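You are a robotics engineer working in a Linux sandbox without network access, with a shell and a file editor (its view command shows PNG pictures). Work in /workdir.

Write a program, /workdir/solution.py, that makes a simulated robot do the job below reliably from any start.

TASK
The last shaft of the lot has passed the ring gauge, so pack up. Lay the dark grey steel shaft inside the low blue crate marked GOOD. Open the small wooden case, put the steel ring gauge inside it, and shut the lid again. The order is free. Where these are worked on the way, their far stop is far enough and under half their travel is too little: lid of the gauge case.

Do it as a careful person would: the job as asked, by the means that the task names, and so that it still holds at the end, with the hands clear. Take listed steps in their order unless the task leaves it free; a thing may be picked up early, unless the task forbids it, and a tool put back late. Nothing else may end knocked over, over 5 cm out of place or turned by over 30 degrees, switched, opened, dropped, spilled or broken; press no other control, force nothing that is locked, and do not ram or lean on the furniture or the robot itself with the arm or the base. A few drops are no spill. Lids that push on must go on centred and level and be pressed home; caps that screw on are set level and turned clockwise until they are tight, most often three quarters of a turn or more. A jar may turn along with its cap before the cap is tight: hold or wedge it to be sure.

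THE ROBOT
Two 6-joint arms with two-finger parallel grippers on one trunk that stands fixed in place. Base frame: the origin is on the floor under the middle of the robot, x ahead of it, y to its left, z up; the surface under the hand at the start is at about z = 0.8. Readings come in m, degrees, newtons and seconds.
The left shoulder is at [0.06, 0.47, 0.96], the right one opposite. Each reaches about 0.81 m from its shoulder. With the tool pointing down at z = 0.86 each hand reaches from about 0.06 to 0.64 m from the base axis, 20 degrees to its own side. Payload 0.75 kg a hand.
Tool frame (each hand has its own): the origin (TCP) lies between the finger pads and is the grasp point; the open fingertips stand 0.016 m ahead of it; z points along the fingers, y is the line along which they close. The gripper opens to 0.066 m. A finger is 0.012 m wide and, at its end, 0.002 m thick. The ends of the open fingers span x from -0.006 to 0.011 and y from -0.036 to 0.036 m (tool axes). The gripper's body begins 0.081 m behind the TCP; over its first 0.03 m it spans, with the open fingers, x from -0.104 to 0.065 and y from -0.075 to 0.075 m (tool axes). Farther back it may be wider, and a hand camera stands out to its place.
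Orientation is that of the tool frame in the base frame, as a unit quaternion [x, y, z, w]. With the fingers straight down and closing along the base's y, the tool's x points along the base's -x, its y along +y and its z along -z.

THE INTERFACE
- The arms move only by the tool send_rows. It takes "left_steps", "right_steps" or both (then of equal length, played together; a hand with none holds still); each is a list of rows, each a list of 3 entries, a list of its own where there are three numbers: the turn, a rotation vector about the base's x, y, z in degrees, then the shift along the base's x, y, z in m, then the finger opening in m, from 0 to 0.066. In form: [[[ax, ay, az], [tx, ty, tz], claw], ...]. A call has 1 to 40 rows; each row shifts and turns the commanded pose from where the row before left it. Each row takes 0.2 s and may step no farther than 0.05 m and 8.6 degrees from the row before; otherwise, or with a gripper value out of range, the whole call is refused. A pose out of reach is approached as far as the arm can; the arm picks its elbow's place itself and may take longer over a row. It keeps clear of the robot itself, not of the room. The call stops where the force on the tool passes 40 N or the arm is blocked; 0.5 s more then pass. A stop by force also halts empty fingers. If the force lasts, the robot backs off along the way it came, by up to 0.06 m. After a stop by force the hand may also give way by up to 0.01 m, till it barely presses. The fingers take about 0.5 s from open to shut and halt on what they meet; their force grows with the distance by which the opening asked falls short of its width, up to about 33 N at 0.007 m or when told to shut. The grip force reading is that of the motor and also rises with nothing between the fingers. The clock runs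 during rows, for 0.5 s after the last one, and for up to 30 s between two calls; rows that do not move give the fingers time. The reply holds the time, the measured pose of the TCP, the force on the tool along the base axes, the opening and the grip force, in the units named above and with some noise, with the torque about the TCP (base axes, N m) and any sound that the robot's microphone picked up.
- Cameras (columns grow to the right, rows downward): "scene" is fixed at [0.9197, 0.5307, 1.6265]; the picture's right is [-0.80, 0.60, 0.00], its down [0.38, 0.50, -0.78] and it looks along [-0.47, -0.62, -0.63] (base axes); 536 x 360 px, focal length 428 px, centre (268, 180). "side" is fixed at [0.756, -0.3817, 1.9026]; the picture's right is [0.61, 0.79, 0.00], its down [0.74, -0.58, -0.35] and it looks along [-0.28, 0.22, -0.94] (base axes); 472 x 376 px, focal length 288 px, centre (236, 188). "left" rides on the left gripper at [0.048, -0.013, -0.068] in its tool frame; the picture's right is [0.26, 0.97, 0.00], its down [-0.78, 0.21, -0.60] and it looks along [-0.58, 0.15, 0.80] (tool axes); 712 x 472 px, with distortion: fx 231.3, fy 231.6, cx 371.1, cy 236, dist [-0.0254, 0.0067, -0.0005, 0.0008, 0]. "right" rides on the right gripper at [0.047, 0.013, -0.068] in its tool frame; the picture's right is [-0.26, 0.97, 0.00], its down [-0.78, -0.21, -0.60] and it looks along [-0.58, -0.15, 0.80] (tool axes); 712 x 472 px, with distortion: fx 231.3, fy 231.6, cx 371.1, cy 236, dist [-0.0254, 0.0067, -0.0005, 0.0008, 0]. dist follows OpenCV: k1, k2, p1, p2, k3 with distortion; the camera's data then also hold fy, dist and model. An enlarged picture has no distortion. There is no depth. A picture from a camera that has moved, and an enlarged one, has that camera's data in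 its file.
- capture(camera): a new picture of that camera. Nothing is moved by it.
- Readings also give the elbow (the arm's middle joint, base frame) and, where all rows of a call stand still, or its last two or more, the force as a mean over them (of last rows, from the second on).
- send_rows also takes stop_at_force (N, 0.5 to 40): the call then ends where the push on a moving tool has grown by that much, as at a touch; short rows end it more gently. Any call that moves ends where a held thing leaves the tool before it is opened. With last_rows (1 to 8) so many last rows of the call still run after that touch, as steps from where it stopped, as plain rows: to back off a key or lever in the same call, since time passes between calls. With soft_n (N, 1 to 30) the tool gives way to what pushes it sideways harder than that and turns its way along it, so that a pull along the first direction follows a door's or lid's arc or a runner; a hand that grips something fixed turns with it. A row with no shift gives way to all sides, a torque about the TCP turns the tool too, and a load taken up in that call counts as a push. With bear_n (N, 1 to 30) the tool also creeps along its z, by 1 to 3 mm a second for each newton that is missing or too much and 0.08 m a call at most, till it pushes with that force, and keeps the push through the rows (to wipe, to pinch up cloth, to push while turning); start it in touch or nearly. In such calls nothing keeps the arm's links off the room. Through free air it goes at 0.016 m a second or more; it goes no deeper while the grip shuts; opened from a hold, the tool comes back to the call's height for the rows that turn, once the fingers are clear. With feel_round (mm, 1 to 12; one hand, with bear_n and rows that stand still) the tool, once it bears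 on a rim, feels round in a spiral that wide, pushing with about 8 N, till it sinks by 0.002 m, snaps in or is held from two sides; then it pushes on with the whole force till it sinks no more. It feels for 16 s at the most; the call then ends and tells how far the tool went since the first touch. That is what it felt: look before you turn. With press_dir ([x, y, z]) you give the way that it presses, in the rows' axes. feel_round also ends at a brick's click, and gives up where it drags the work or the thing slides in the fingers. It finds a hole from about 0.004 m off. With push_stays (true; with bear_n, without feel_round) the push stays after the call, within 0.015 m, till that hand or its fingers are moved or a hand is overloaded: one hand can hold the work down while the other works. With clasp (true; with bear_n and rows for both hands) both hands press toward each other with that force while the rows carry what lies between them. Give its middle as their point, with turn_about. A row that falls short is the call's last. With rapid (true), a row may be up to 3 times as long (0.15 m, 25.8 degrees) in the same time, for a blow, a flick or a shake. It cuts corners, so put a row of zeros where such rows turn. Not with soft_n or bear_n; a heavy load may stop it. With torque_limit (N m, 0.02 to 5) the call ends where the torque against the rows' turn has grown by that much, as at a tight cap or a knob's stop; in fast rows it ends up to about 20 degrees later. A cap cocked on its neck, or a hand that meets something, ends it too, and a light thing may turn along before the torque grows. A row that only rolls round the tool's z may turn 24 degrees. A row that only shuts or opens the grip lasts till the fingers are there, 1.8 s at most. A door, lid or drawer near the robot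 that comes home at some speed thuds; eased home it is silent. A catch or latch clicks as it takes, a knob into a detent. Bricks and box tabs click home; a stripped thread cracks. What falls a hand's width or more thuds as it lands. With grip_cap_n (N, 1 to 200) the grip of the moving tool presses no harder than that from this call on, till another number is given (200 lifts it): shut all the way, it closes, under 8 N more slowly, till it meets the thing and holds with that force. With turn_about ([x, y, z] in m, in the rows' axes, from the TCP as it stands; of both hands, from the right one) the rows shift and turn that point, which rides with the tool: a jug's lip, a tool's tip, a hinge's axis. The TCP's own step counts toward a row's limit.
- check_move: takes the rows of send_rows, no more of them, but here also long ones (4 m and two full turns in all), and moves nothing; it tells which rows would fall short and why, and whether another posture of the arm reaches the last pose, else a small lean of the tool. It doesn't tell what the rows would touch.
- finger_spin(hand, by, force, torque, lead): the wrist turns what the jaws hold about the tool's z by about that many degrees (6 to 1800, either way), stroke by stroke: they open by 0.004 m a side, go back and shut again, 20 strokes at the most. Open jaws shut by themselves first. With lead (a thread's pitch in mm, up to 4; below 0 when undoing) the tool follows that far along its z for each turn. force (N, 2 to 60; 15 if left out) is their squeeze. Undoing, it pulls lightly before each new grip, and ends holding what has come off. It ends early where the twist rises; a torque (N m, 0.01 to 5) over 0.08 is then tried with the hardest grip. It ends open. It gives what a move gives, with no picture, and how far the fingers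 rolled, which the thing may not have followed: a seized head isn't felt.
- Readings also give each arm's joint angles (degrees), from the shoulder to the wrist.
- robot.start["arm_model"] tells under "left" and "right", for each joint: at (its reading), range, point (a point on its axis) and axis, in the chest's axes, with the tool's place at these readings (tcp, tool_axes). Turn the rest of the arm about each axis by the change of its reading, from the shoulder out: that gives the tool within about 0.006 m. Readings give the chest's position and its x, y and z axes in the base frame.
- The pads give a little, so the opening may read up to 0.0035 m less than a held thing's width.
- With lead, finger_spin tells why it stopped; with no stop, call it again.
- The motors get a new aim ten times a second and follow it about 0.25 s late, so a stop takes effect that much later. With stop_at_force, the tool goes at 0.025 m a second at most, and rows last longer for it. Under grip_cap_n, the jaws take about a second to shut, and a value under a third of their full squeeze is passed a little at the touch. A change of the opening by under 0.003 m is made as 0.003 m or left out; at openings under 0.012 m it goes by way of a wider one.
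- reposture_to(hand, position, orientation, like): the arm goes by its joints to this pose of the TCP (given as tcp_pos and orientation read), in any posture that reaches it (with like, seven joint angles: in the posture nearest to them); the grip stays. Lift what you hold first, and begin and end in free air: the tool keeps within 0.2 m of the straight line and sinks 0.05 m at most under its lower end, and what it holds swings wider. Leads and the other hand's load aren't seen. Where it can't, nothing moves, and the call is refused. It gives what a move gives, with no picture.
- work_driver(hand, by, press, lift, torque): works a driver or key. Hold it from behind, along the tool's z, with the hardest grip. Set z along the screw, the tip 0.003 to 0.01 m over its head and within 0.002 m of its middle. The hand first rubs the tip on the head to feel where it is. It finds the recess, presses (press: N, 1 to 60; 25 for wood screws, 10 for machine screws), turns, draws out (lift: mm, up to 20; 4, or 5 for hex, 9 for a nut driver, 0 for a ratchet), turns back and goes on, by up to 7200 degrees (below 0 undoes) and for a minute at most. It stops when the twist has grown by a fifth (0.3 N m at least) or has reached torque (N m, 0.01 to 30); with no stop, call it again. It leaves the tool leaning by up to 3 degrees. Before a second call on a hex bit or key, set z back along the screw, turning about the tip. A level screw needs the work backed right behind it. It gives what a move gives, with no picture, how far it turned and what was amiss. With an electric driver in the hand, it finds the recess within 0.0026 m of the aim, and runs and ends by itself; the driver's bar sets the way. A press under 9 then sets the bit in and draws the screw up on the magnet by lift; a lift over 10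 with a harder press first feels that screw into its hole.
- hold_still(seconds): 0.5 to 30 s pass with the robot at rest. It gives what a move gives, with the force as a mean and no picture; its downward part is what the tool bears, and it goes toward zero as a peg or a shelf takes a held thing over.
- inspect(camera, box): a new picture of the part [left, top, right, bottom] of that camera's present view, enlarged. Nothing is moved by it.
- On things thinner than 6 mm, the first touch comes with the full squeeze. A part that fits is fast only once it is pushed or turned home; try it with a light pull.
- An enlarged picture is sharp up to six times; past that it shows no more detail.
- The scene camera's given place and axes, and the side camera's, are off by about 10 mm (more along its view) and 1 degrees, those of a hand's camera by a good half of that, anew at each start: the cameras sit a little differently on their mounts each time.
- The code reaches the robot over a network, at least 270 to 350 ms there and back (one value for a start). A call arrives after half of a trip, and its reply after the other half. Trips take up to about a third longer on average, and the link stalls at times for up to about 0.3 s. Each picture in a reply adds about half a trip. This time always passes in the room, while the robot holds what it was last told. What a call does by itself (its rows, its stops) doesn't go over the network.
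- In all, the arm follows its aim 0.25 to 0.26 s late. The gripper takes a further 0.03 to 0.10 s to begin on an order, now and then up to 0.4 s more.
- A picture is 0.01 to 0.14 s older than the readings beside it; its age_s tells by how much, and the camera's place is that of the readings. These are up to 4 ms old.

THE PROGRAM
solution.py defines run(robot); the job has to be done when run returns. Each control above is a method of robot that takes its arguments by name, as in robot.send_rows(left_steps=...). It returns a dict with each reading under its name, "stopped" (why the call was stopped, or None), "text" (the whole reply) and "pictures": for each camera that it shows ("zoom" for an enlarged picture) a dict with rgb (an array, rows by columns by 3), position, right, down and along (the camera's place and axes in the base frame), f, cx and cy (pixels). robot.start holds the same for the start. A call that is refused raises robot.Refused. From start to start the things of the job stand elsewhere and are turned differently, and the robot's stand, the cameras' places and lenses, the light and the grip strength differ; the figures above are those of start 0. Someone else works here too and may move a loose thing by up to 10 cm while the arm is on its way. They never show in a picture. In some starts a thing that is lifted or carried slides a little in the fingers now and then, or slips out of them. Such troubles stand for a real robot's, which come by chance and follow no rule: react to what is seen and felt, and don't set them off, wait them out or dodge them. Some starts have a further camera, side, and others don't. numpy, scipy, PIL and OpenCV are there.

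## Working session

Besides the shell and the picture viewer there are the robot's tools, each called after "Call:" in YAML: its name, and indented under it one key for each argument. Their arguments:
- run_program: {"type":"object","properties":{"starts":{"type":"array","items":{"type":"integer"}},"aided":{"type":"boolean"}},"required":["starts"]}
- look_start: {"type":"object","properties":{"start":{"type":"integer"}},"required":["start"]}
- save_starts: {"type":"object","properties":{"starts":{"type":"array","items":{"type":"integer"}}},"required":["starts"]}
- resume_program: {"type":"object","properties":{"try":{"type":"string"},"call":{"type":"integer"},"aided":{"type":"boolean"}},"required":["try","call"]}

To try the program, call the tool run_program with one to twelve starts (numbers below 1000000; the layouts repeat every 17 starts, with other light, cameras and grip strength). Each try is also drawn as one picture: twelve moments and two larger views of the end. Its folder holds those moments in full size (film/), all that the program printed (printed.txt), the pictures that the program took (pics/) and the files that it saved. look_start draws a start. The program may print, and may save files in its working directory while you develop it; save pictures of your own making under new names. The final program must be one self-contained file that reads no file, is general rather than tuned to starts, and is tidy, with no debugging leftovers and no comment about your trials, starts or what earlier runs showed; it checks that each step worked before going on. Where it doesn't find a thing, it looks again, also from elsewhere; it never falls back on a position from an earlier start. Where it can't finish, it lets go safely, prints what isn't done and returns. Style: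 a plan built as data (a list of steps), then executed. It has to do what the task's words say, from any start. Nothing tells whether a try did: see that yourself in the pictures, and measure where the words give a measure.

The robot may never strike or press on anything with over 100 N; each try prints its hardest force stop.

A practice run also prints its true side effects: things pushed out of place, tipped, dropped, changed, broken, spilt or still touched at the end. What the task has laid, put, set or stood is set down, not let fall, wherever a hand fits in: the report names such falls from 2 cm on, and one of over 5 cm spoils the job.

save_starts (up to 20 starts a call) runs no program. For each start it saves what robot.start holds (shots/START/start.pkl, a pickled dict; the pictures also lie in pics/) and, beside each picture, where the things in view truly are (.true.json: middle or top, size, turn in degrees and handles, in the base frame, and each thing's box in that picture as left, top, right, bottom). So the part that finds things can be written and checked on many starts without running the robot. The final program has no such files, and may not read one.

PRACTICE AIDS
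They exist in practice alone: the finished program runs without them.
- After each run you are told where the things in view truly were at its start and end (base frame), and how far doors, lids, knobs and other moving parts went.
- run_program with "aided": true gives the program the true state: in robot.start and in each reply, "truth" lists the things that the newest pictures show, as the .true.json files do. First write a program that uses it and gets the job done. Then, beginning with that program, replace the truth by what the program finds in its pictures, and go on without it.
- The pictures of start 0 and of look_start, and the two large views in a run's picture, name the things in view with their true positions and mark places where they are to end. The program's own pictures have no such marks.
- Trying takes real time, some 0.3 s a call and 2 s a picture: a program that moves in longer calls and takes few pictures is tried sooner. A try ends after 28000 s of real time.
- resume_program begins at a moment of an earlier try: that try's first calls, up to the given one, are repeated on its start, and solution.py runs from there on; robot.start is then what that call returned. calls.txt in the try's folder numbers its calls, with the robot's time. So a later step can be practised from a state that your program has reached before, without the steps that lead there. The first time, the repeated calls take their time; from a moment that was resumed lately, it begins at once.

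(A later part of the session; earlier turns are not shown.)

View /workdir/dev/a.png

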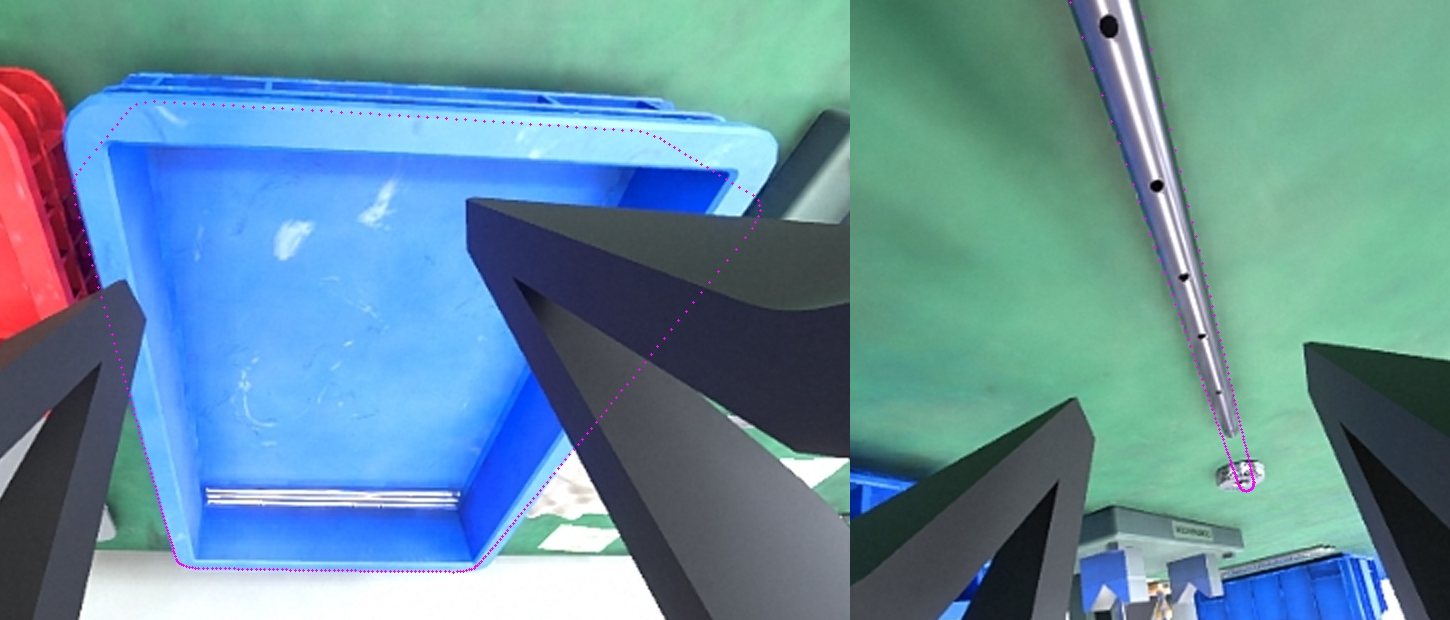

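```bash
cd /workdir; ls; ls dev dev/p runs; wc -l dev/p/*.py dev/*.py; cat dev/p/0_*.py dev/p/1_geo.py dev/p/2_things.py 2>/dev/null
```

```text
__pycache__
dev
pics
runs
shots
solution.py
start0
dev:
a.png
armerr.pkl
armerr.py
b.png
build.sh
exp_base.py
fing.py
gg.py
hyst.py
jm.py
keep.py
lag.py
lib.py
m_scene0.png
m_scene1.png
m_side0.png
m_side1.png
mont.py
o1.py
o1.txt
o2.txt
p
replay.py
rows.txt
summ.py
t1.py
t_search.py
tab.py
tail.py
v0.py

dev/p:
1_geo.py
2_things.py
3_view.py
4_arm.py
5_job.py

runs:
002_start0
004_start0
004_start10
004_start4
004_start7
005_start4
006_start13
007_start0
008_start0
009_start0
010_start0
011_start0
012_start0
    94 dev/p/1_geo.py
   112 dev/p/2_things.py
   209 dev/p/3_view.py
   240 dev/p/4_arm.py
   345 dev/p/5_job.py
    36 dev/armerr.py
    48 dev/exp_base.py
    48 dev/fing.py
    15 dev/gg.py
    19 dev/hyst.py
    18 dev/jm.py
  1068 dev/keep.py
    17 dev/lag.py
     5 dev/lib.py
    11 dev/mont.py
    10 dev/o1.py
    10 dev/replay.py
    11 dev/summ.py
     7 dev/t1.py
    22 dev/t_search.py
    25 dev/tab.py
    61 dev/tail.py
    22 dev/v0.py
  2453 total
"""Pack up the inspection bench: the shaft into the GOOD crate, the ring gauge into its case.

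Things are found by their colour and measured by fitting their outlines in the hand cameras'
pictures. Each fit also refines an estimate of how far the arm truly is from its readings.
Poses are 4 x 4 matrices in the base frame; lengths are in metres, angles in radians.
"""
from dataclasses import dataclass
from typing import Callable

import cv2
import numpy as np
from scipy.ndimage import gaussian_filter1d, map_coordinates
from scipy.spatial.transform import Rotation

DEG = np.pi / 180
UP = np.array([0.0, 0.0, 1.0])
BENCH = 0.80                                # height of the bench
WORK_AREA = ((0.12, -0.60), (0.68, 0.55))   # the part of the bench that the hands can reach


class Trouble(Exception):
    """A step did not go as planned."""


# ---------------------------------------------------------------- geometry

def frame(position=(0, 0, 0), turn=(0, 0, 0)):
    """A pose from a position and a rotation vector or matrix."""
    pose = np.eye(4)
    pose[:3, :3] = turn if np.ndim(turn) == 2 else cv2.Rodrigues(np.array(turn, float))[0]
    pose[:3, 3] = position
    return pose


def placed(pose, points):
    """Points given in a frame, in the frame's parent."""
    return np.asarray(points) @ pose[:3, :3].T + pose[:3, 3]


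def local(pose, points):
    """Points given in a frame's parent, in the frame."""
    return (np.asarray(points) - pose[:3, 3]) @ pose[:3, :3]


def shifted(pose, change):
    """The pose shifted by change[:3] and turned about its own origin by change[3:]."""
    return frame(pose[:3, 3] + change[:3], frame(turn=change[3:])[:3, :3] @ pose[:3, :3])


def difference(goal, pose):
    """The change that takes pose to goal."""
    turn = Rotation.from_matrix(goal[:3, :3] @ pose[:3, :3].T).as_rotvec()
    return np.r_[goal[:3, 3] - pose[:3, 3], turn]


def wrapped(angle, period=2 * np.pi):
    return (angle + period / 2) % period - period / 2


def grid(*axes):
    """All combinations of the given values, one to a row."""
    return np.stack(np.meshgrid(*axes, indexing="ij"), -1).reshape(-1, len(axes)).astype(float)


def box(low, high):
    return grid(*zip(low, high))


def circle(radius, count, height=0.0):
    angle = np.arange(count) * 2 * np.pi / count
    return np.c_[radius * np.cos(angle), radius * np.sin(angle), np.full(count, height)]


def box_edges(low, high, spacing=0.012):
    """Points along the twelve edges of a box."""
    points = []
    for axis in range(3):
        values = list(zip(low, high))
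        count = int(np.ceil((high[axis] - low[axis]) / spacing)) + 1
        values[axis] = np.linspace(low[axis], high[axis], count)
        points.append(grid(*values))
    return np.unique(np.vstack(points), axis=0)


def clearance(points, obstacles):
    """The distance of each point from the nearest of some boxes (pose, low, high); < 0 inside."""
    least = np.ones(points.shape[:-1])
    for pose, low, high in obstacles:
        inner = local(pose, points)
        out = np.maximum(np.array(low) - inner, inner - np.array(high))
        least = np.minimum(least, np.linalg.norm(np.maximum(out, 0), axis=-1) + np.minimum(out.max(-1), 0))
    return least


# ---------------------------------------------------------------- the things on the bench
# A thing's state is (x, y, yaw, lid angle); its frame stands on the bench under its middle.

SHAFT_LENGTH, SHAFT_RADIUS = 0.25, 0.005
RING_RADIUS, RING_HEIGHT = 0.016, 0.010
CRATE_OUTER, CRATE_INNER = (0.205, 0.150), (0.185, 0.130)   # half sizes
CRATE_FLOOR, CRATE_RIM = 0.014, 0.075
CASE_INNER, CASE_FLOOR = (0.037, 0.062), 0.006
CASE_BODY = ((-0.045, -0.07, 0.0), (0.045, 0.07, 0.02))     # x points from the hinge to the tab
CASE_LID = ((-0.045, -0.07, 0.02), (0.045, 0.07, 0.028))
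CASE_TAB = ((0.045, -0.014, 0.022), (0.060, 0.014, 0.0245))
HINGE = np.array([-0.045, 0.0, 0.02])
LID_STOP = 105 * DEG
STAND_PLATE = ((-0.08, -0.11, 0.0), (0.08, 0.11, 0.022))
STAND_BLOCKS = ((-0.06, -0.09, 0.0), (0.065, 0.09, 0.11))
STAND_DIAL = ((-0.05, -0.035, 0.0), (0.065, 0.035, 0.175))


@dataclass(frozen=True, eq=False)
class Thing:
    name: str
    colour: str         # the kind of colour that marks it
    yaws: np.ndarray    # the turns at which it is sought
    cell: float         # the spacing at which it is sought
    inside: np.ndarray  # points that show its colour
    around: list        # groups of places next to it that do not, at its foot or at its top
    height: float
    parts: Callable     # lid angle -> the corners of its convex parts
    solids: Callable    # lid angle -> boxes (pose, low, high) to keep clear of
    slack: float        # how far its true outline may be from these parts
    period: float = np.pi


def stance(state, level=BENCH):
    return frame((state[0], state[1], level), (0, 0, state[2]))


def swing(angle):
    """How the lid's frame lies in the case's when it is open by this angle."""
    return frame(HINGE, (0, -angle, 0)) @ frame(-HINGE)


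def sides(half_x, half_y, height):
    """Four rows of points along the sides of a rectangle."""
    xs, ys = np.linspace(-0.85, 0.85, 6) * half_x, np.linspace(-0.85, 0.85, 6) * half_y
    return ([grid([side * half_x], ys, [height]) for side in (-1, 1)]
            + [grid(xs, [side * half_y], [height]) for side in (-1, 1)])


def fixed_boxes(*boxes):
    return lambda _: [(np.eye(4), low, high) for low, high in boxes]


def walls(outer, inner, height):
    (x, y), (inner_x, inner_y) = outer, inner
    return [((-x, -y, 0), (-inner_x, y, height)), ((inner_x, -y, 0), (x, y, height)),
            ((-x, -y, 0), (x, -inner_y, height)), ((-x, inner_y, 0), (x, y, height))]


def shaft_parts(_):
    ends = [circle(0.0048, 12, side * SHAFT_LENGTH / 2) for side in (-1, 1)]
    return [np.vstack(ends)[:, [2, 0, 1]] + SHAFT_RADIUS * UP]


def ring_parts(_):
    return [np.vstack([circle(RING_RADIUS, 32, height) for height in (0.0005, 0.0095)])]


def crate_parts(_, radius=0.018):
    (x, y), corner = np.array(CRATE_OUTER) - radius, circle(radius, 12)
    centres = grid((-x, x), (-y, y), (0.002, CRATE_RIM))
    return [(centres[:, None] + corner).reshape(-1, 3)]


def case_parts(angle):
    return [box(*CASE_BODY), placed(swing(angle), box(*CASE_LID)), placed(swing(angle), box(*CASE_TAB))]


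def case_solids(angle):
    body = [(np.eye(4), *wall) for wall in walls(CASE_BODY[1][:2], CASE_INNER, CASE_BODY[1][2])]
    return body + [(swing(angle), *CASE_LID), (swing(angle), *CASE_TAB)]


ALONG_SHAFT = np.linspace(-0.12, 0.12, 17)
SHAFT = Thing(
    "shaft", "steel", np.arange(0, 180, 1.5) * DEG, 0.002,
    inside=grid(ALONG_SHAFT, [0], [0.005]),
    around=[grid(ALONG_SHAFT, [side * 0.013], [0]) for side in (-1, 1)], height=0.01,
    parts=shaft_parts, solids=fixed_boxes(((-0.125, -0.005, 0), (0.125, 0.005, 0.01))), slack=0.0008)
RING = Thing(
    "ring gauge", "steel", np.zeros(1), 0.0015,
    inside=np.vstack([circle(0.009, 8, 0.01), circle(0.013, 12, 0.005)]),
    around=[np.roll(circle(0.024, 24), 3 * k, 0)[:12] for k in range(8)], height=RING_HEIGHT,
    parts=ring_parts, solids=fixed_boxes(((-0.015, -0.015, 0), (0.015, 0.015, 0.01))), slack=0.0005)
CRATE = Thing(
    "crate", "blue", np.arange(-45, 46, 3) * DEG, 0.005,
    inside=np.vstack(sides(0.195, 0.14, CRATE_RIM) + sides(0.195, 0.14, 0.005)),
    around=sides(0.225, 0.17, 0), height=CRATE_RIM,
    parts=crate_parts, solids=fixed_boxes(*walls(CRATE_OUTER, CRATE_INNER, CRATE_RIM)), slack=0.002)
CASE = Thing(
    "case", "wood", np.arange(0, 180, 4) * DEG, 0.003,
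    inside=np.vstack(sides(0.04, 0.065, 0.028) + sides(0.04, 0.065, 0.002)),
    around=sides(0.056, 0.081, 0), height=0.028,
    parts=case_parts, solids=case_solids, slack=0.0004, period=2 * np.pi)
STAND = Thing(
    "dial stand", "grey", np.arange(-10, 11, 5) * DEG, 0.004,
    inside=np.vstack(sides(0.072, 0.102, 0.02)),
    around=[np.vstack(sides(0.095, 0.125, 0))], height=0.02,
    parts=lambda _: [box(*STAND_PLATE)], solids=fixed_boxes(STAND_PLATE, STAND_BLOCKS, STAND_DIAL),
    slack=0.003)
```

```bash
cd /workdir; cat dev/p/3_view.py
```

```text
# ---------------------------------------------------------------- pictures
# A hand's frame is the tool frame moved to the middle of the fingertips.

TIPS = frame((0.003, 0.0, 0.016))


def finger_outline(opening, side, length=0.02):
    """The corners of a fingertip's outline as its hand's camera sees it, in the hand's frame."""
    half, end = opening / 2, -0.003
    corners = np.array([[0.005 + 0.198 * length, half + 0.002 + 0.436 * length, end - length],
                        [0.005, half + 0.002, end], [0.005, half, end], [-0.005, half, end],
                        [-0.005 - 0.358 * length, half + 0.098 * length, end - length]])
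    return corners * (1, side, 1)


def sample(image, pixels, outside=0.0):
    return map_coordinates(image, [pixels[..., 1], pixels[..., 0]], order=1, cval=outside)


def ramp(value, zero, one):
    return np.clip((value - zero) / (one - zero), 0, 1)


def camera_pose(picture):
    axes = np.array([picture["right"], picture["down"], picture["along"]]).T
    return frame(picture["position"], Rotation.from_matrix(axes).as_matrix())


class View:
    """A picture and the pose of its camera."""

    def __init__(self, picture, camera):
        self.lens, self.camera = picture, camera
        self.rgb = cv2.GaussianBlur(picture["rgb"].astype(np.float32), (0, 0), 0.6)
        self.clear = np.ones(self.rgb.shape[:2], np.float32)

    def pixels(self, points, camera=None):
        x, y, z = np.moveaxis(local(self.camera if camera is None else camera, points), -1, 0)
        x, y = (np.where(z > 1e-3, np.clip(v / np.maximum(z, 1e-3), -3, 3), 3) for v in (x, y))
        k1, k2, p1, p2, k3 = self.lens.get("dist", np.zeros(5))
        r = x * x + y * y
        scale = 1 + r * (k1 + r * (k2 + r * k3))
        u = x * scale + 2 * p1 * x * y + p2 * (r + 2 * x * x)
        v = y * scale + p1 * (r + 2 * y * y) + 2 * p2 * x * y
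        return np.stack([u * self.lens["f"] + self.lens["cx"] - 0.5,
                         v * self.lens.get("fy", self.lens["f"]) + self.lens["cy"] - 0.5], -1)

    def hide_fingers(self, hand, opening):
        for side in (-1, 1):
            outline = self.pixels(placed(hand, finger_outline(opening, side)))
            outline[0] += 30 * (outline[0] - outline[1])
            outline[4] += 30 * (outline[4] - outline[3])
            cv2.fillPoly(self.clear, [outline.round().astype(np.int32)], 0)
        self.clear = cv2.erode(self.clear, np.ones((9, 9), np.uint8))

    def evidence(self, colour):
        """For each pixel, from 0 to 1, how well it has this kind of colour."""
        red, green, blue = np.moveaxis(self.rgb, -1, 0)
        greenness = (green - red) / (np.maximum(green, red) + 10)
        on_bench = (greenness > 0.15) & (green > blue + 3)
        bench = np.median(greenness[on_bench]) if on_bench.mean() > 0.02 else 0.4
        is_blue = ramp((blue - np.maximum(green, 1.4 * red)) / (blue + 10), 0.02, 0.12)
        is_wood = (ramp(-greenness, 0.03, 0.12) * ramp((green - blue) / (green + 10), 0.02, 0.12)
                   * ramp(green / (red + 1), 0.3, 0.42))
        pale = ramp(greenness / bench, 0.8, 0.45) * ramp(greenness, -0.25, -0.12) * (1 - is_wood)
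        return {"blue": is_blue, "wood": is_wood, "steel": pale, "grey": pale * (1 - is_blue)}[colour]

    def contrast(self, colour):
        """A picture that is darker on a thing of this colour than around it."""
        return -60 * self.evidence(colour) if colour == "blue" else self.rgb[..., 1] - self.rgb[..., 0]

    def from_above(self, image, xs, ys, height, unknown):
        """The image as it falls on a grid of places at one height."""
        pixels = self.pixels(grid(xs, ys, [height]))
        seen = sample(self.clear, pixels)
        values = seen * sample(image, pixels) + (1 - seen) * unknown
        return values.reshape(len(xs), len(ys)).astype(np.float32)


def search(view, thing, area, level=BENCH):
    """The state in which the thing best matches the picture within an area, and how well."""
    cell, evidence = thing.cell, view.evidence(thing.colour)
    pad = int(np.linalg.norm(np.vstack([thing.inside, *thing.around])[:, :2], axis=1).max() / cell) + 2
    counts = [int((high - low) / cell) + 1 for low, high in zip(*area)]
    xs, ys = (low + cell * np.arange(-pad, count + pad) for low, count in zip(area[0], counts))
    layers = {}

    def mean_at(points, yaw):
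        total = np.zeros(counts, np.float32)
        for x, y, height in placed(frame(turn=(0, 0, yaw)), points):
            height = round(height, 3)
            if height not in layers:
                layers[height] = view.from_above(evidence, xs, ys, level + height, 0.35)
            i, j = pad + round(x / cell), pad + round(y / cell)
            total += layers[height][i:i + counts[0], j:j + counts[1]]
        return total / len(points)

    best = (-1.0, None)
    for yaw in thing.yaws:
        around = [np.minimum(mean_at(group, yaw), mean_at(group + thing.height * UP, yaw)) for group in thing.around]
        scores = mean_at(thing.inside, yaw) - (np.max(around, 0) + np.mean(around, 0)) / 2
        scores = cv2.GaussianBlur(scores, (0, 0), 0.6)
        i, j = np.unravel_index(np.argmax(scores), counts)
        if scores[i, j] > best[0]:
            best = (float(scores[i, j]), np.array([xs[pad + i], ys[pad + j], yaw, 0.0]))
    return best


def silhouette(parts, eye):
    """Points on the outline of convex parts seen from above: for each point, a point a little
    farther along and one inside its part, all as weights of the parts' corners."""
    flat = [((part - eye)[:, :2] / np.maximum(eye[2] - part[:, 2:], 1e-3)).astype(np.float32) for part in parts]
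    hulls = [cv2.convexHull(part, returnPoints=False)[:, 0] for part in flat]
    firsts = np.cumsum([0] + [len(part) for part in parts])
    corner = np.eye(firsts[-1])
    rows = []
    for k, (hull, first) in enumerate(zip(hulls, firsts)):
        others = [flat[other][hulls[other]] for other in range(len(parts)) if other != k]
        middle = corner[first:firsts[k + 1]].mean(0)
        for a, b in zip(hull, np.roll(hull, 1)):
            count = int(np.linalg.norm(flat[k][a] - flat[k][b]) / 0.02) + 1
            for share in (np.arange(min(count, 60)) + 0.5) / min(count, 60):
                spot = tuple(map(float, flat[k][a] + share * (flat[k][b] - flat[k][a])))
                if all(cv2.pointPolygonTest(other, spot, True) < -0.004 for other in others):
                    along = corner[first + b] - corner[first + a]
                    point = corner[first + a] + share * along
                    rows.append((point, point + 0.02 * along, point + 0.02 * (middle - point)))
    return np.swapaxes(rows, 0, 1)


def find_edges(view, contrast, pixels, width):
    """The strongest rise of contrast across an outline, near each of its points.

    Returns the edges' places, the outward normals, which points are in view and which of
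    those have an edge."""
    spots, ahead, inner = pixels
    normals = (ahead - spots)[:, ::-1] * (1, -1)
    normals *= (np.sign(((spots - inner) * normals).sum(1)) / (np.linalg.norm(normals, axis=1) + 1e-9))[:, None]
    steps = np.arange(-width - 2, width + 2.1, 0.5)
    line = spots[:, None] + steps[:, None] * normals[:, None]
    clear = sample(view.clear, line) > 0.99
    rise = 2 * gaussian_filter1d(sample(contrast, line), 2.0, axis=1, order=1, mode="nearest")
    rise *= cv2.erode(clear.astype(np.uint8), np.ones((1, 7), np.uint8))
    peak = 4 + np.argmax((rise * np.exp(-0.5 * (steps / width) ** 2))[:, 4:-4], axis=1)
    before, top, after = (rise[np.arange(len(peak)), peak + k] for k in (-1, 0, 1))
    offset = steps[peak] + np.clip(0.25 * (before - after) / np.minimum(before - 2 * top + after, -1e-6), -0.5, 0.5)
    in_view = clear[:, np.abs(steps) <= 2].all(1)
    return spots + offset[:, None] * normals, normals, in_view, in_view & (top > 2.5)


def robust_fit(misses, start, prior, sigma):
    """Least squares with a Gaussian prior (mean, covariance), discounting large misses.

    Returns the values, their covariance and the remaining cost."""
    values, (mean, firmness) = start, (prior[0], np.linalg.inv(prior[1]))
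    for _ in range(4):
        miss = misses(values)
        slopes = np.column_stack([(misses(values + 1e-5 * unit) - miss) / 1e-5 for unit in np.eye(len(values))])
        share = min(1.0, 25 / len(miss))    # neighbouring edge points err alike
        weights = share / sigma ** 2 / (1 + (miss / (2 * sigma)) ** 2) ** 2
        curvature = slopes.T @ (weights[:, None] * slopes) + firmness
        values = values - np.linalg.solve(curvature, slopes.T @ (weights * miss) + firmness @ (values - mean))
    squares = (misses(values) / sigma) ** 2
    cost = share * (squares / (1 + squares / 4)).sum() + (values - mean) @ firmness @ (values - mean)
    return values, np.linalg.inv(curvature), cost


def fit_outline(view, contrast, outline, project, prior, sigma, widths):
    """Pull a modelled outline onto the picture's edges, searching less widely each round.

    outline(values) gives weights as silhouette does, project(values, weights) their pixels;
    the last value is how much wider than modelled the thing appears. Returns the values, the
    misses as a function of them, and the share of the visible outline that lies on edges."""
    values = prior[0]
    for width in widths:
        weights = outline(values)
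        edges, normals, in_view, found = find_edges(view, contrast, project(values, weights), width)
        if found.sum() < 12:
            return values, None, 0.0

        def misses(trial, points=weights[0][found], edges=edges[found], normals=normals[found]):
            return ((project(trial, points) - edges) * normals).sum(1) + trial[-1]

        values = robust_fit(misses, values, prior, max(sigma, width / 4))[0]
    return values, misses, (np.abs(misses(values)) < 1 + sigma).sum() / in_view.sum()


def fit_mount(view, nominal, opening):
    """Where a hand's camera truly sits in the hand's frame, from the fingertips that it shows."""
    rows = []
    for side in (-1, 1):
        corners = finger_outline(opening, side)
        for a, b, count in ((0, 1, 14), (2, 3, 8), (3, 4, 14)):
            along = corners[b] - corners[a]
            for point in corners[a] + np.linspace(0.1, 0.9, count)[:, None] * along:
                rows.append((point, point + 0.02 * along, point + 0.02 * (corners.mean(0) - point)))
    points, brightness = np.swapaxes(rows, 0, 1), view.rgb.max(2)
    normals = find_edges(view, brightness, view.pixels(points, nominal), 2)[1]
    shifts = grid(*[np.arange(-0.016, 0.0161, 0.001)] * 2, np.arange(-0.016, 0.0161, 0.002))
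    spots = view.pixels(points[0] - shifts[:, None], nominal)
    rises = sample(brightness, spots + 3 * normals) - sample(brightness, spots - 3 * normals)
    shift = shifts[np.argmax(np.clip(rises, -40, 40).sum(1))]
    prior = (np.r_[shift, np.zeros(4)], np.diag(np.square([0.005] * 3 + [0.4 * DEG] * 3 + [0.2])))
    values, _, share = fit_outline(
        view, brightness, lambda _: points,
        lambda trial, spots: view.pixels(spots, shifted(nominal, trial[:6])), prior, 0.3, (5, 3, 2, 2))
    return shifted(nominal, values[:6]), share
```

```bash
cd /workdir; cat dev/p/4_arm.py
```

```text
# ---------------------------------------------------------------- the estimate

class Belief:
    """One Gaussian estimate over several groups of values."""

    def __init__(self):
        self.slots, self.mean, self.covariance = {}, np.zeros(0), np.zeros((0, 0))

    def __contains__(self, key):
        return key in self.slots

    def __getitem__(self, key):
        return self.mean[self.slots[key]]

    def copy(self):
        other = Belief()
        other.slots, other.mean, other.covariance = dict(self.slots), self.mean.copy(), self.covariance.copy()
        return other

    def renew(self, key, mean, sigmas):
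        """Replace all that was known of one group."""
        if key not in self.slots:
            self.slots[key] = len(self.mean) + np.arange(len(sigmas))
            self.mean, self.covariance = (np.pad(old, (0, len(sigmas))) for old in (self.mean, self.covariance))
        slot = self.slots[key]
        self.mean[slot] = mean
        self.covariance[slot] = self.covariance[:, slot] = 0
        self.covariance[slot, slot] = np.square(sigmas)

    def marginal(self, keys):
        slot = np.concatenate([self.slots[key] for key in keys])
        return self.mean[slot], self.covariance[np.ix_(slot, slot)]

    def absorb(self, keys, mean, covariance):
        """Take over a better estimate of some groups, and what follows from it for the others."""
        slot = np.concatenate([self.slots[key] for key in keys])
        old_mean, old_covariance = self.marginal(keys)
        gain = np.linalg.solve(old_covariance, self.covariance[slot]).T
        self.mean = self.mean + gain @ (mean - old_mean)
        self.covariance = self.covariance + gain @ (covariance - old_covariance) @ gain.T


# ---------------------------------------------------------------- the arms
# An aim is a hand's (x, y, z, yaw, roll, pitch). With no angles the fingers point down and close
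# along y; pitch leans them ahead, about the line along which they close.

OPEN = 0.066
DOWN = np.diag([-1.0, 1.0, -1.0])
WRIST = 0.216           # from the fingertips back to the wrist's centre
REACH = 0.588           # from the shoulder to the wrist's centre, with a little to spare
TWIST = 160 * DEG       # how far the hand can turn from the arm's plane
PLAY = np.radians([[-0.2, -2.0, -0.65, -0.1, -0.2, -0.3],   # by so much a command leads its joint, going
                   [0.2, 0.0, 0.2, 0.1, 0.2, 0.3]])         # one way and the other
STEADY_ERROR = [2 * DEG] * 6 + [0.003] * 3                  # of the joints' readings and the arm's base
POSTURE_ERROR = [0.0012] * 3 + [0.4 * DEG] * 3              # what these leave of the hand's error
GRIPPER = np.vstack([box_edges(low, high) for low, high in (
    ((-0.042, -0.076, -0.116), (0.028, 0.076, -0.090)),     # rail
    ((0.028, -0.025, -0.116), (0.064, 0.025, -0.088)),      # hand camera
    ((-0.118, -0.027, -0.155), (-0.050, 0.027, -0.113)),    # bracket
    ((-0.035, -0.035, -0.250), (0.035, 0.035, -0.116)))])   # wrist


def gripper_points(opening):
    """Points on the gripper's surface, in the hand's frame."""
    depth, ahead, outer, side = grid(np.arange(0, 0.09, 0.008), (0, 1), (0, 1), (-1, 1)).T
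    x = np.where(ahead, np.maximum(-0.0055 - 0.38 * depth, -0.032), np.minimum(0.0055 + 0.28 * depth, 0.025))
    y = side * (opening / 2 + outer * np.minimum(0.002 + 0.43 * depth, 0.026))
    return np.vstack([GRIPPER, np.c_[x, y, -depth]])


def turn_at(aims):
    angles = np.reshape(aims, (-1, 6))[:, 3:] * (1, 1, -1)
    return (Rotation.from_euler("ZXY", angles).as_matrix() @ DOWN).reshape(np.shape(aims)[:-1] + (3, 3))


def carried(aims, points):
    """Where points of the hand's frame lie at each aim."""
    return np.asarray(points) @ np.swapaxes(turn_at(aims), -1, -2) + np.asarray(aims)[..., None, :3]


def backed(aims, distance, aside=0.0):
    """The aims drawn back along the fingers, and aside toward the hand's camera."""
    return np.concatenate([carried(aims, [(aside, 0, -distance)])[..., 0, :], aims[..., 3:]], -1)


def lifted(aims, height):
    return aims + np.array([0, 0, height, 0, 0, 0])


def aims_on(state, aims):
    """Aims given in a thing's frame, in the base frame."""
    aims = np.asarray(aims, float)
    return np.concatenate([placed(stance(state), aims[..., :3]), aims[..., 3:] + (state[2], 0, 0)], -1)


class Arm:
    """One arm: where its hand truly is, and how to get it somewhere."""

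    def __init__(self, robot, side, belief):
        self.robot, self.side, self.belief = robot, side, belief
        model = robot.start["arm_model"][side]
        chest = frame(robot.start["chest position"], np.transpose(robot.start["chest axes"]))
        self.turning = np.any(model["axis"], axis=1)
        self.axes = np.array(model["axis"])[self.turning] @ chest[:3, :3].T
        self.pivots = placed(chest, model["point"])[self.turning]
        self.zero = np.radians(model["at"])[self.turning]
        self.home = chest @ frame(model["tcp"], Rotation.from_matrix(np.transpose(model["tool_axes"])).as_matrix()) @ TIPS
        self.shoulder = self.pivots[1]
        self.errors = ((side, "steady"), (side, "posture"))
        belief.renew(self.errors[0], 0, STEADY_ERROR)
        belief.renew(self.errors[1], 0, POSTURE_ERROR)
        self.read(robot.start)
        self.lead = PLAY.mean(0)
        self.claw, self.load, self.parked = OPEN, None, False
        self.stated_mount = self.mount = None

    def forward(self, joints):
        """The hand's pose at these joint angles, and how it changes with each."""
        motion, lines = np.eye(4), []
        for axis, pivot, angle in zip(self.axes, self.pivots, joints - self.zero):
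            lines.append((motion[:3, :3] @ axis, placed(motion, pivot)))
            turn = cv2.Rodrigues(axis * angle)[0]
            motion = motion @ frame(pivot - turn @ pivot, turn)
        pose, (axes, pivots) = motion @ self.home, np.swapaxes(lines, 0, 1)
        return pose, np.vstack([np.cross(axes, pose[:3, 3] - pivots).T, axes.T])

    def inverse(self, goal, joints):
        for _ in range(5):
            pose, slopes = self.forward(joints)
            joints = joints + np.linalg.solve(slopes.T @ slopes + 1e-5 * np.eye(6), slopes.T @ difference(goal, pose))
        return joints

    def read(self, reply):
        tool = frame(reply[self.side + "_tcp_pos"], Rotation.from_quat(reply[self.side + "_orientation"]).as_matrix())
        self.joints = self.inverse(tool @ TIPS, np.radians(reply[self.side + "_joint angles"])[self.turning])
        self.opening = reply[self.side + "_opening"]

    def hand(self, errors=None):
        """The hand's true pose, given the errors of the readings."""
        errors = self.belief.marginal(self.errors)[0] if errors is None else errors
        return shifted(self.forward(self.joints + errors[:6])[0], errors[9:15] + np.r_[errors[6:9], 0, 0, 0])

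    def joints_for(self, aim, near):
        errors = self.belief.marginal(self.errors)[0]
        goal = shifted(frame(aim[:3], turn_at(aim)), -errors[9:15] - np.r_[errors[6:9], 0, 0, 0])
        return self.inverse(goal, near + errors[:6]) - errors[:6]

    def aim(self):
        hand = self.hand()
        return np.r_[hand[:3, 3], Rotation.from_matrix(hand[:3, :3] @ DOWN).as_euler("ZXY") * (1, 1, -1)]

    def posture(self, aims):
        """For each aim, the wrist's place from the shoulder, and the hand's turn from the arm's plane."""
        wrist = backed(aims, WRIST)[..., :3] - self.shoulder
        return wrist, wrapped(aims[..., 3] - np.arctan2(wrist[..., 1], wrist[..., 0]))

    def strain(self, aims):
        """How awkward each aim is for this arm; infinite where it is out of reach."""
        wrist, twist = self.posture(aims)
        stretch = np.linalg.norm(wrist, axis=-1)
        cost = (np.hypot(aims[..., 4], aims[..., 5]) / (25 * DEG)) ** 2 + 3 * ramp(stretch, 0.54, REACH) ** 2
        return np.where((stretch < REACH) & (np.abs(twist) < TWIST), cost + 0.3 * (twist / TWIST) ** 2, np.inf)

    def way(self, *corners):
        """Short steps along straight lines from aim to aim, drawn in where they are out of reach."""
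        corners = np.array(corners)
        wrist, twist = self.posture(corners)
        corners[:, 3] = np.arctan2(wrist[:, 1], wrist[:, 0]) + twist
        steps = []
        for start, end in zip(corners, corners[1:]):
            count = max(np.linalg.norm((end - start)[:3]) / 0.02, np.linalg.norm((end - start)[3:]) / (5 * DEG))
            steps.extend(np.linspace(start, end, int(count) + 2)[1:])
        steps = np.array(steps)
        wrist = self.posture(steps)[0]
        allowed = np.sqrt(np.maximum((REACH + 0.004) ** 2 - wrist[:, 2] ** 2, 0))
        steps[:, :2] -= wrist[:, :2] * np.maximum(1 - allowed / np.linalg.norm(wrist[:, :2], axis=1), 0)[:, None]
        return steps

    def tool(self, joints):
        return self.forward(joints)[0] @ np.linalg.inv(TIPS)

    def rows_between(self, start, end):
        """The rows that change the commanded pose as much as the tool's between two postures."""
        change = difference(self.tool(end), self.tool(start))
        count = int(max(np.linalg.norm(change[:3]) / 0.045, np.linalg.norm(change[3:]) / (8 * DEG))) + 1
        return [[np.degrees(change[3:] / count).tolist(), (change[:3] / count).tolist(), self.claw]] * count

    def send(self, rows, **options):
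        """Send rows and a last one that stands still; returns why the robot stopped, if it did."""
        rows = rows + [[[0, 0, 0], [0, 0, 0], self.claw]]
        for first in range(0, len(rows), 40):
            reply = self.robot.send_rows(**{self.side + "_steps": rows[first:first + 40]}, **options)
            self.read(reply)
            if reply["stopped"]:
                self.lead = np.zeros(6)
                return reply["stopped"]
        return None

    def follow(self, aims, **options):
        """Move through aims, leading each joint by its play; returns why the robot stopped, if it did."""
        joints, rows = self.joints, []
        for aim in self.way(self.aim(), *aims):
            ahead = self.joints_for(aim, joints)
            lead = np.clip(self.lead + 15 * (ahead - joints), *PLAY)
            rows += self.rows_between(joints + self.lead, ahead + lead)
            joints, self.lead = ahead, lead
        self.parked = False
        return self.send(rows, **options)

    def move(self, *aims, within=0.006):
        """Move through aims, and go on till the fingertips are near enough to the last one."""
        for _ in range(3):
            stopped = self.follow(aims)
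            if stopped:
                raise Trouble(f"the {self.side} arm was stopped: {stopped}")
            aims = self.way(aims[-1], aims[-1])
            if np.linalg.norm(self.aim()[:3] - aims[-1, :3]) < within:
                break

    def grip(self, opening, force=200):
        """Take all strain off the joints, then set the fingers."""
        rows = self.rows_between(self.joints + self.lead, self.joints + PLAY.mean(0))
        self.lead, self.claw = PLAY.mean(0), opening
        self.send(rows, grip_cap_n=force)

    def calibrate(self):
        """Find how the camera truly sits on the hand."""
        picture = self.robot.capture(camera=self.side)["pictures"][self.side]
        self.stated_mount = np.linalg.inv(self.forward(self.joints)[0]) @ camera_pose(picture)
        self.mount, share = fit_mount(View(picture, camera_pose(picture)), self.stated_mount, self.opening)
        return share

    def view(self):
        picture = self.robot.capture(camera=self.side)["pictures"][self.side]
        self.joints = self.inverse(camera_pose(picture) @ np.linalg.inv(self.stated_mount), self.joints)
        view = View(picture, self.hand() @ self.mount)
        view.hide_fingers(self.hand(), self.opening)
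        return view
```

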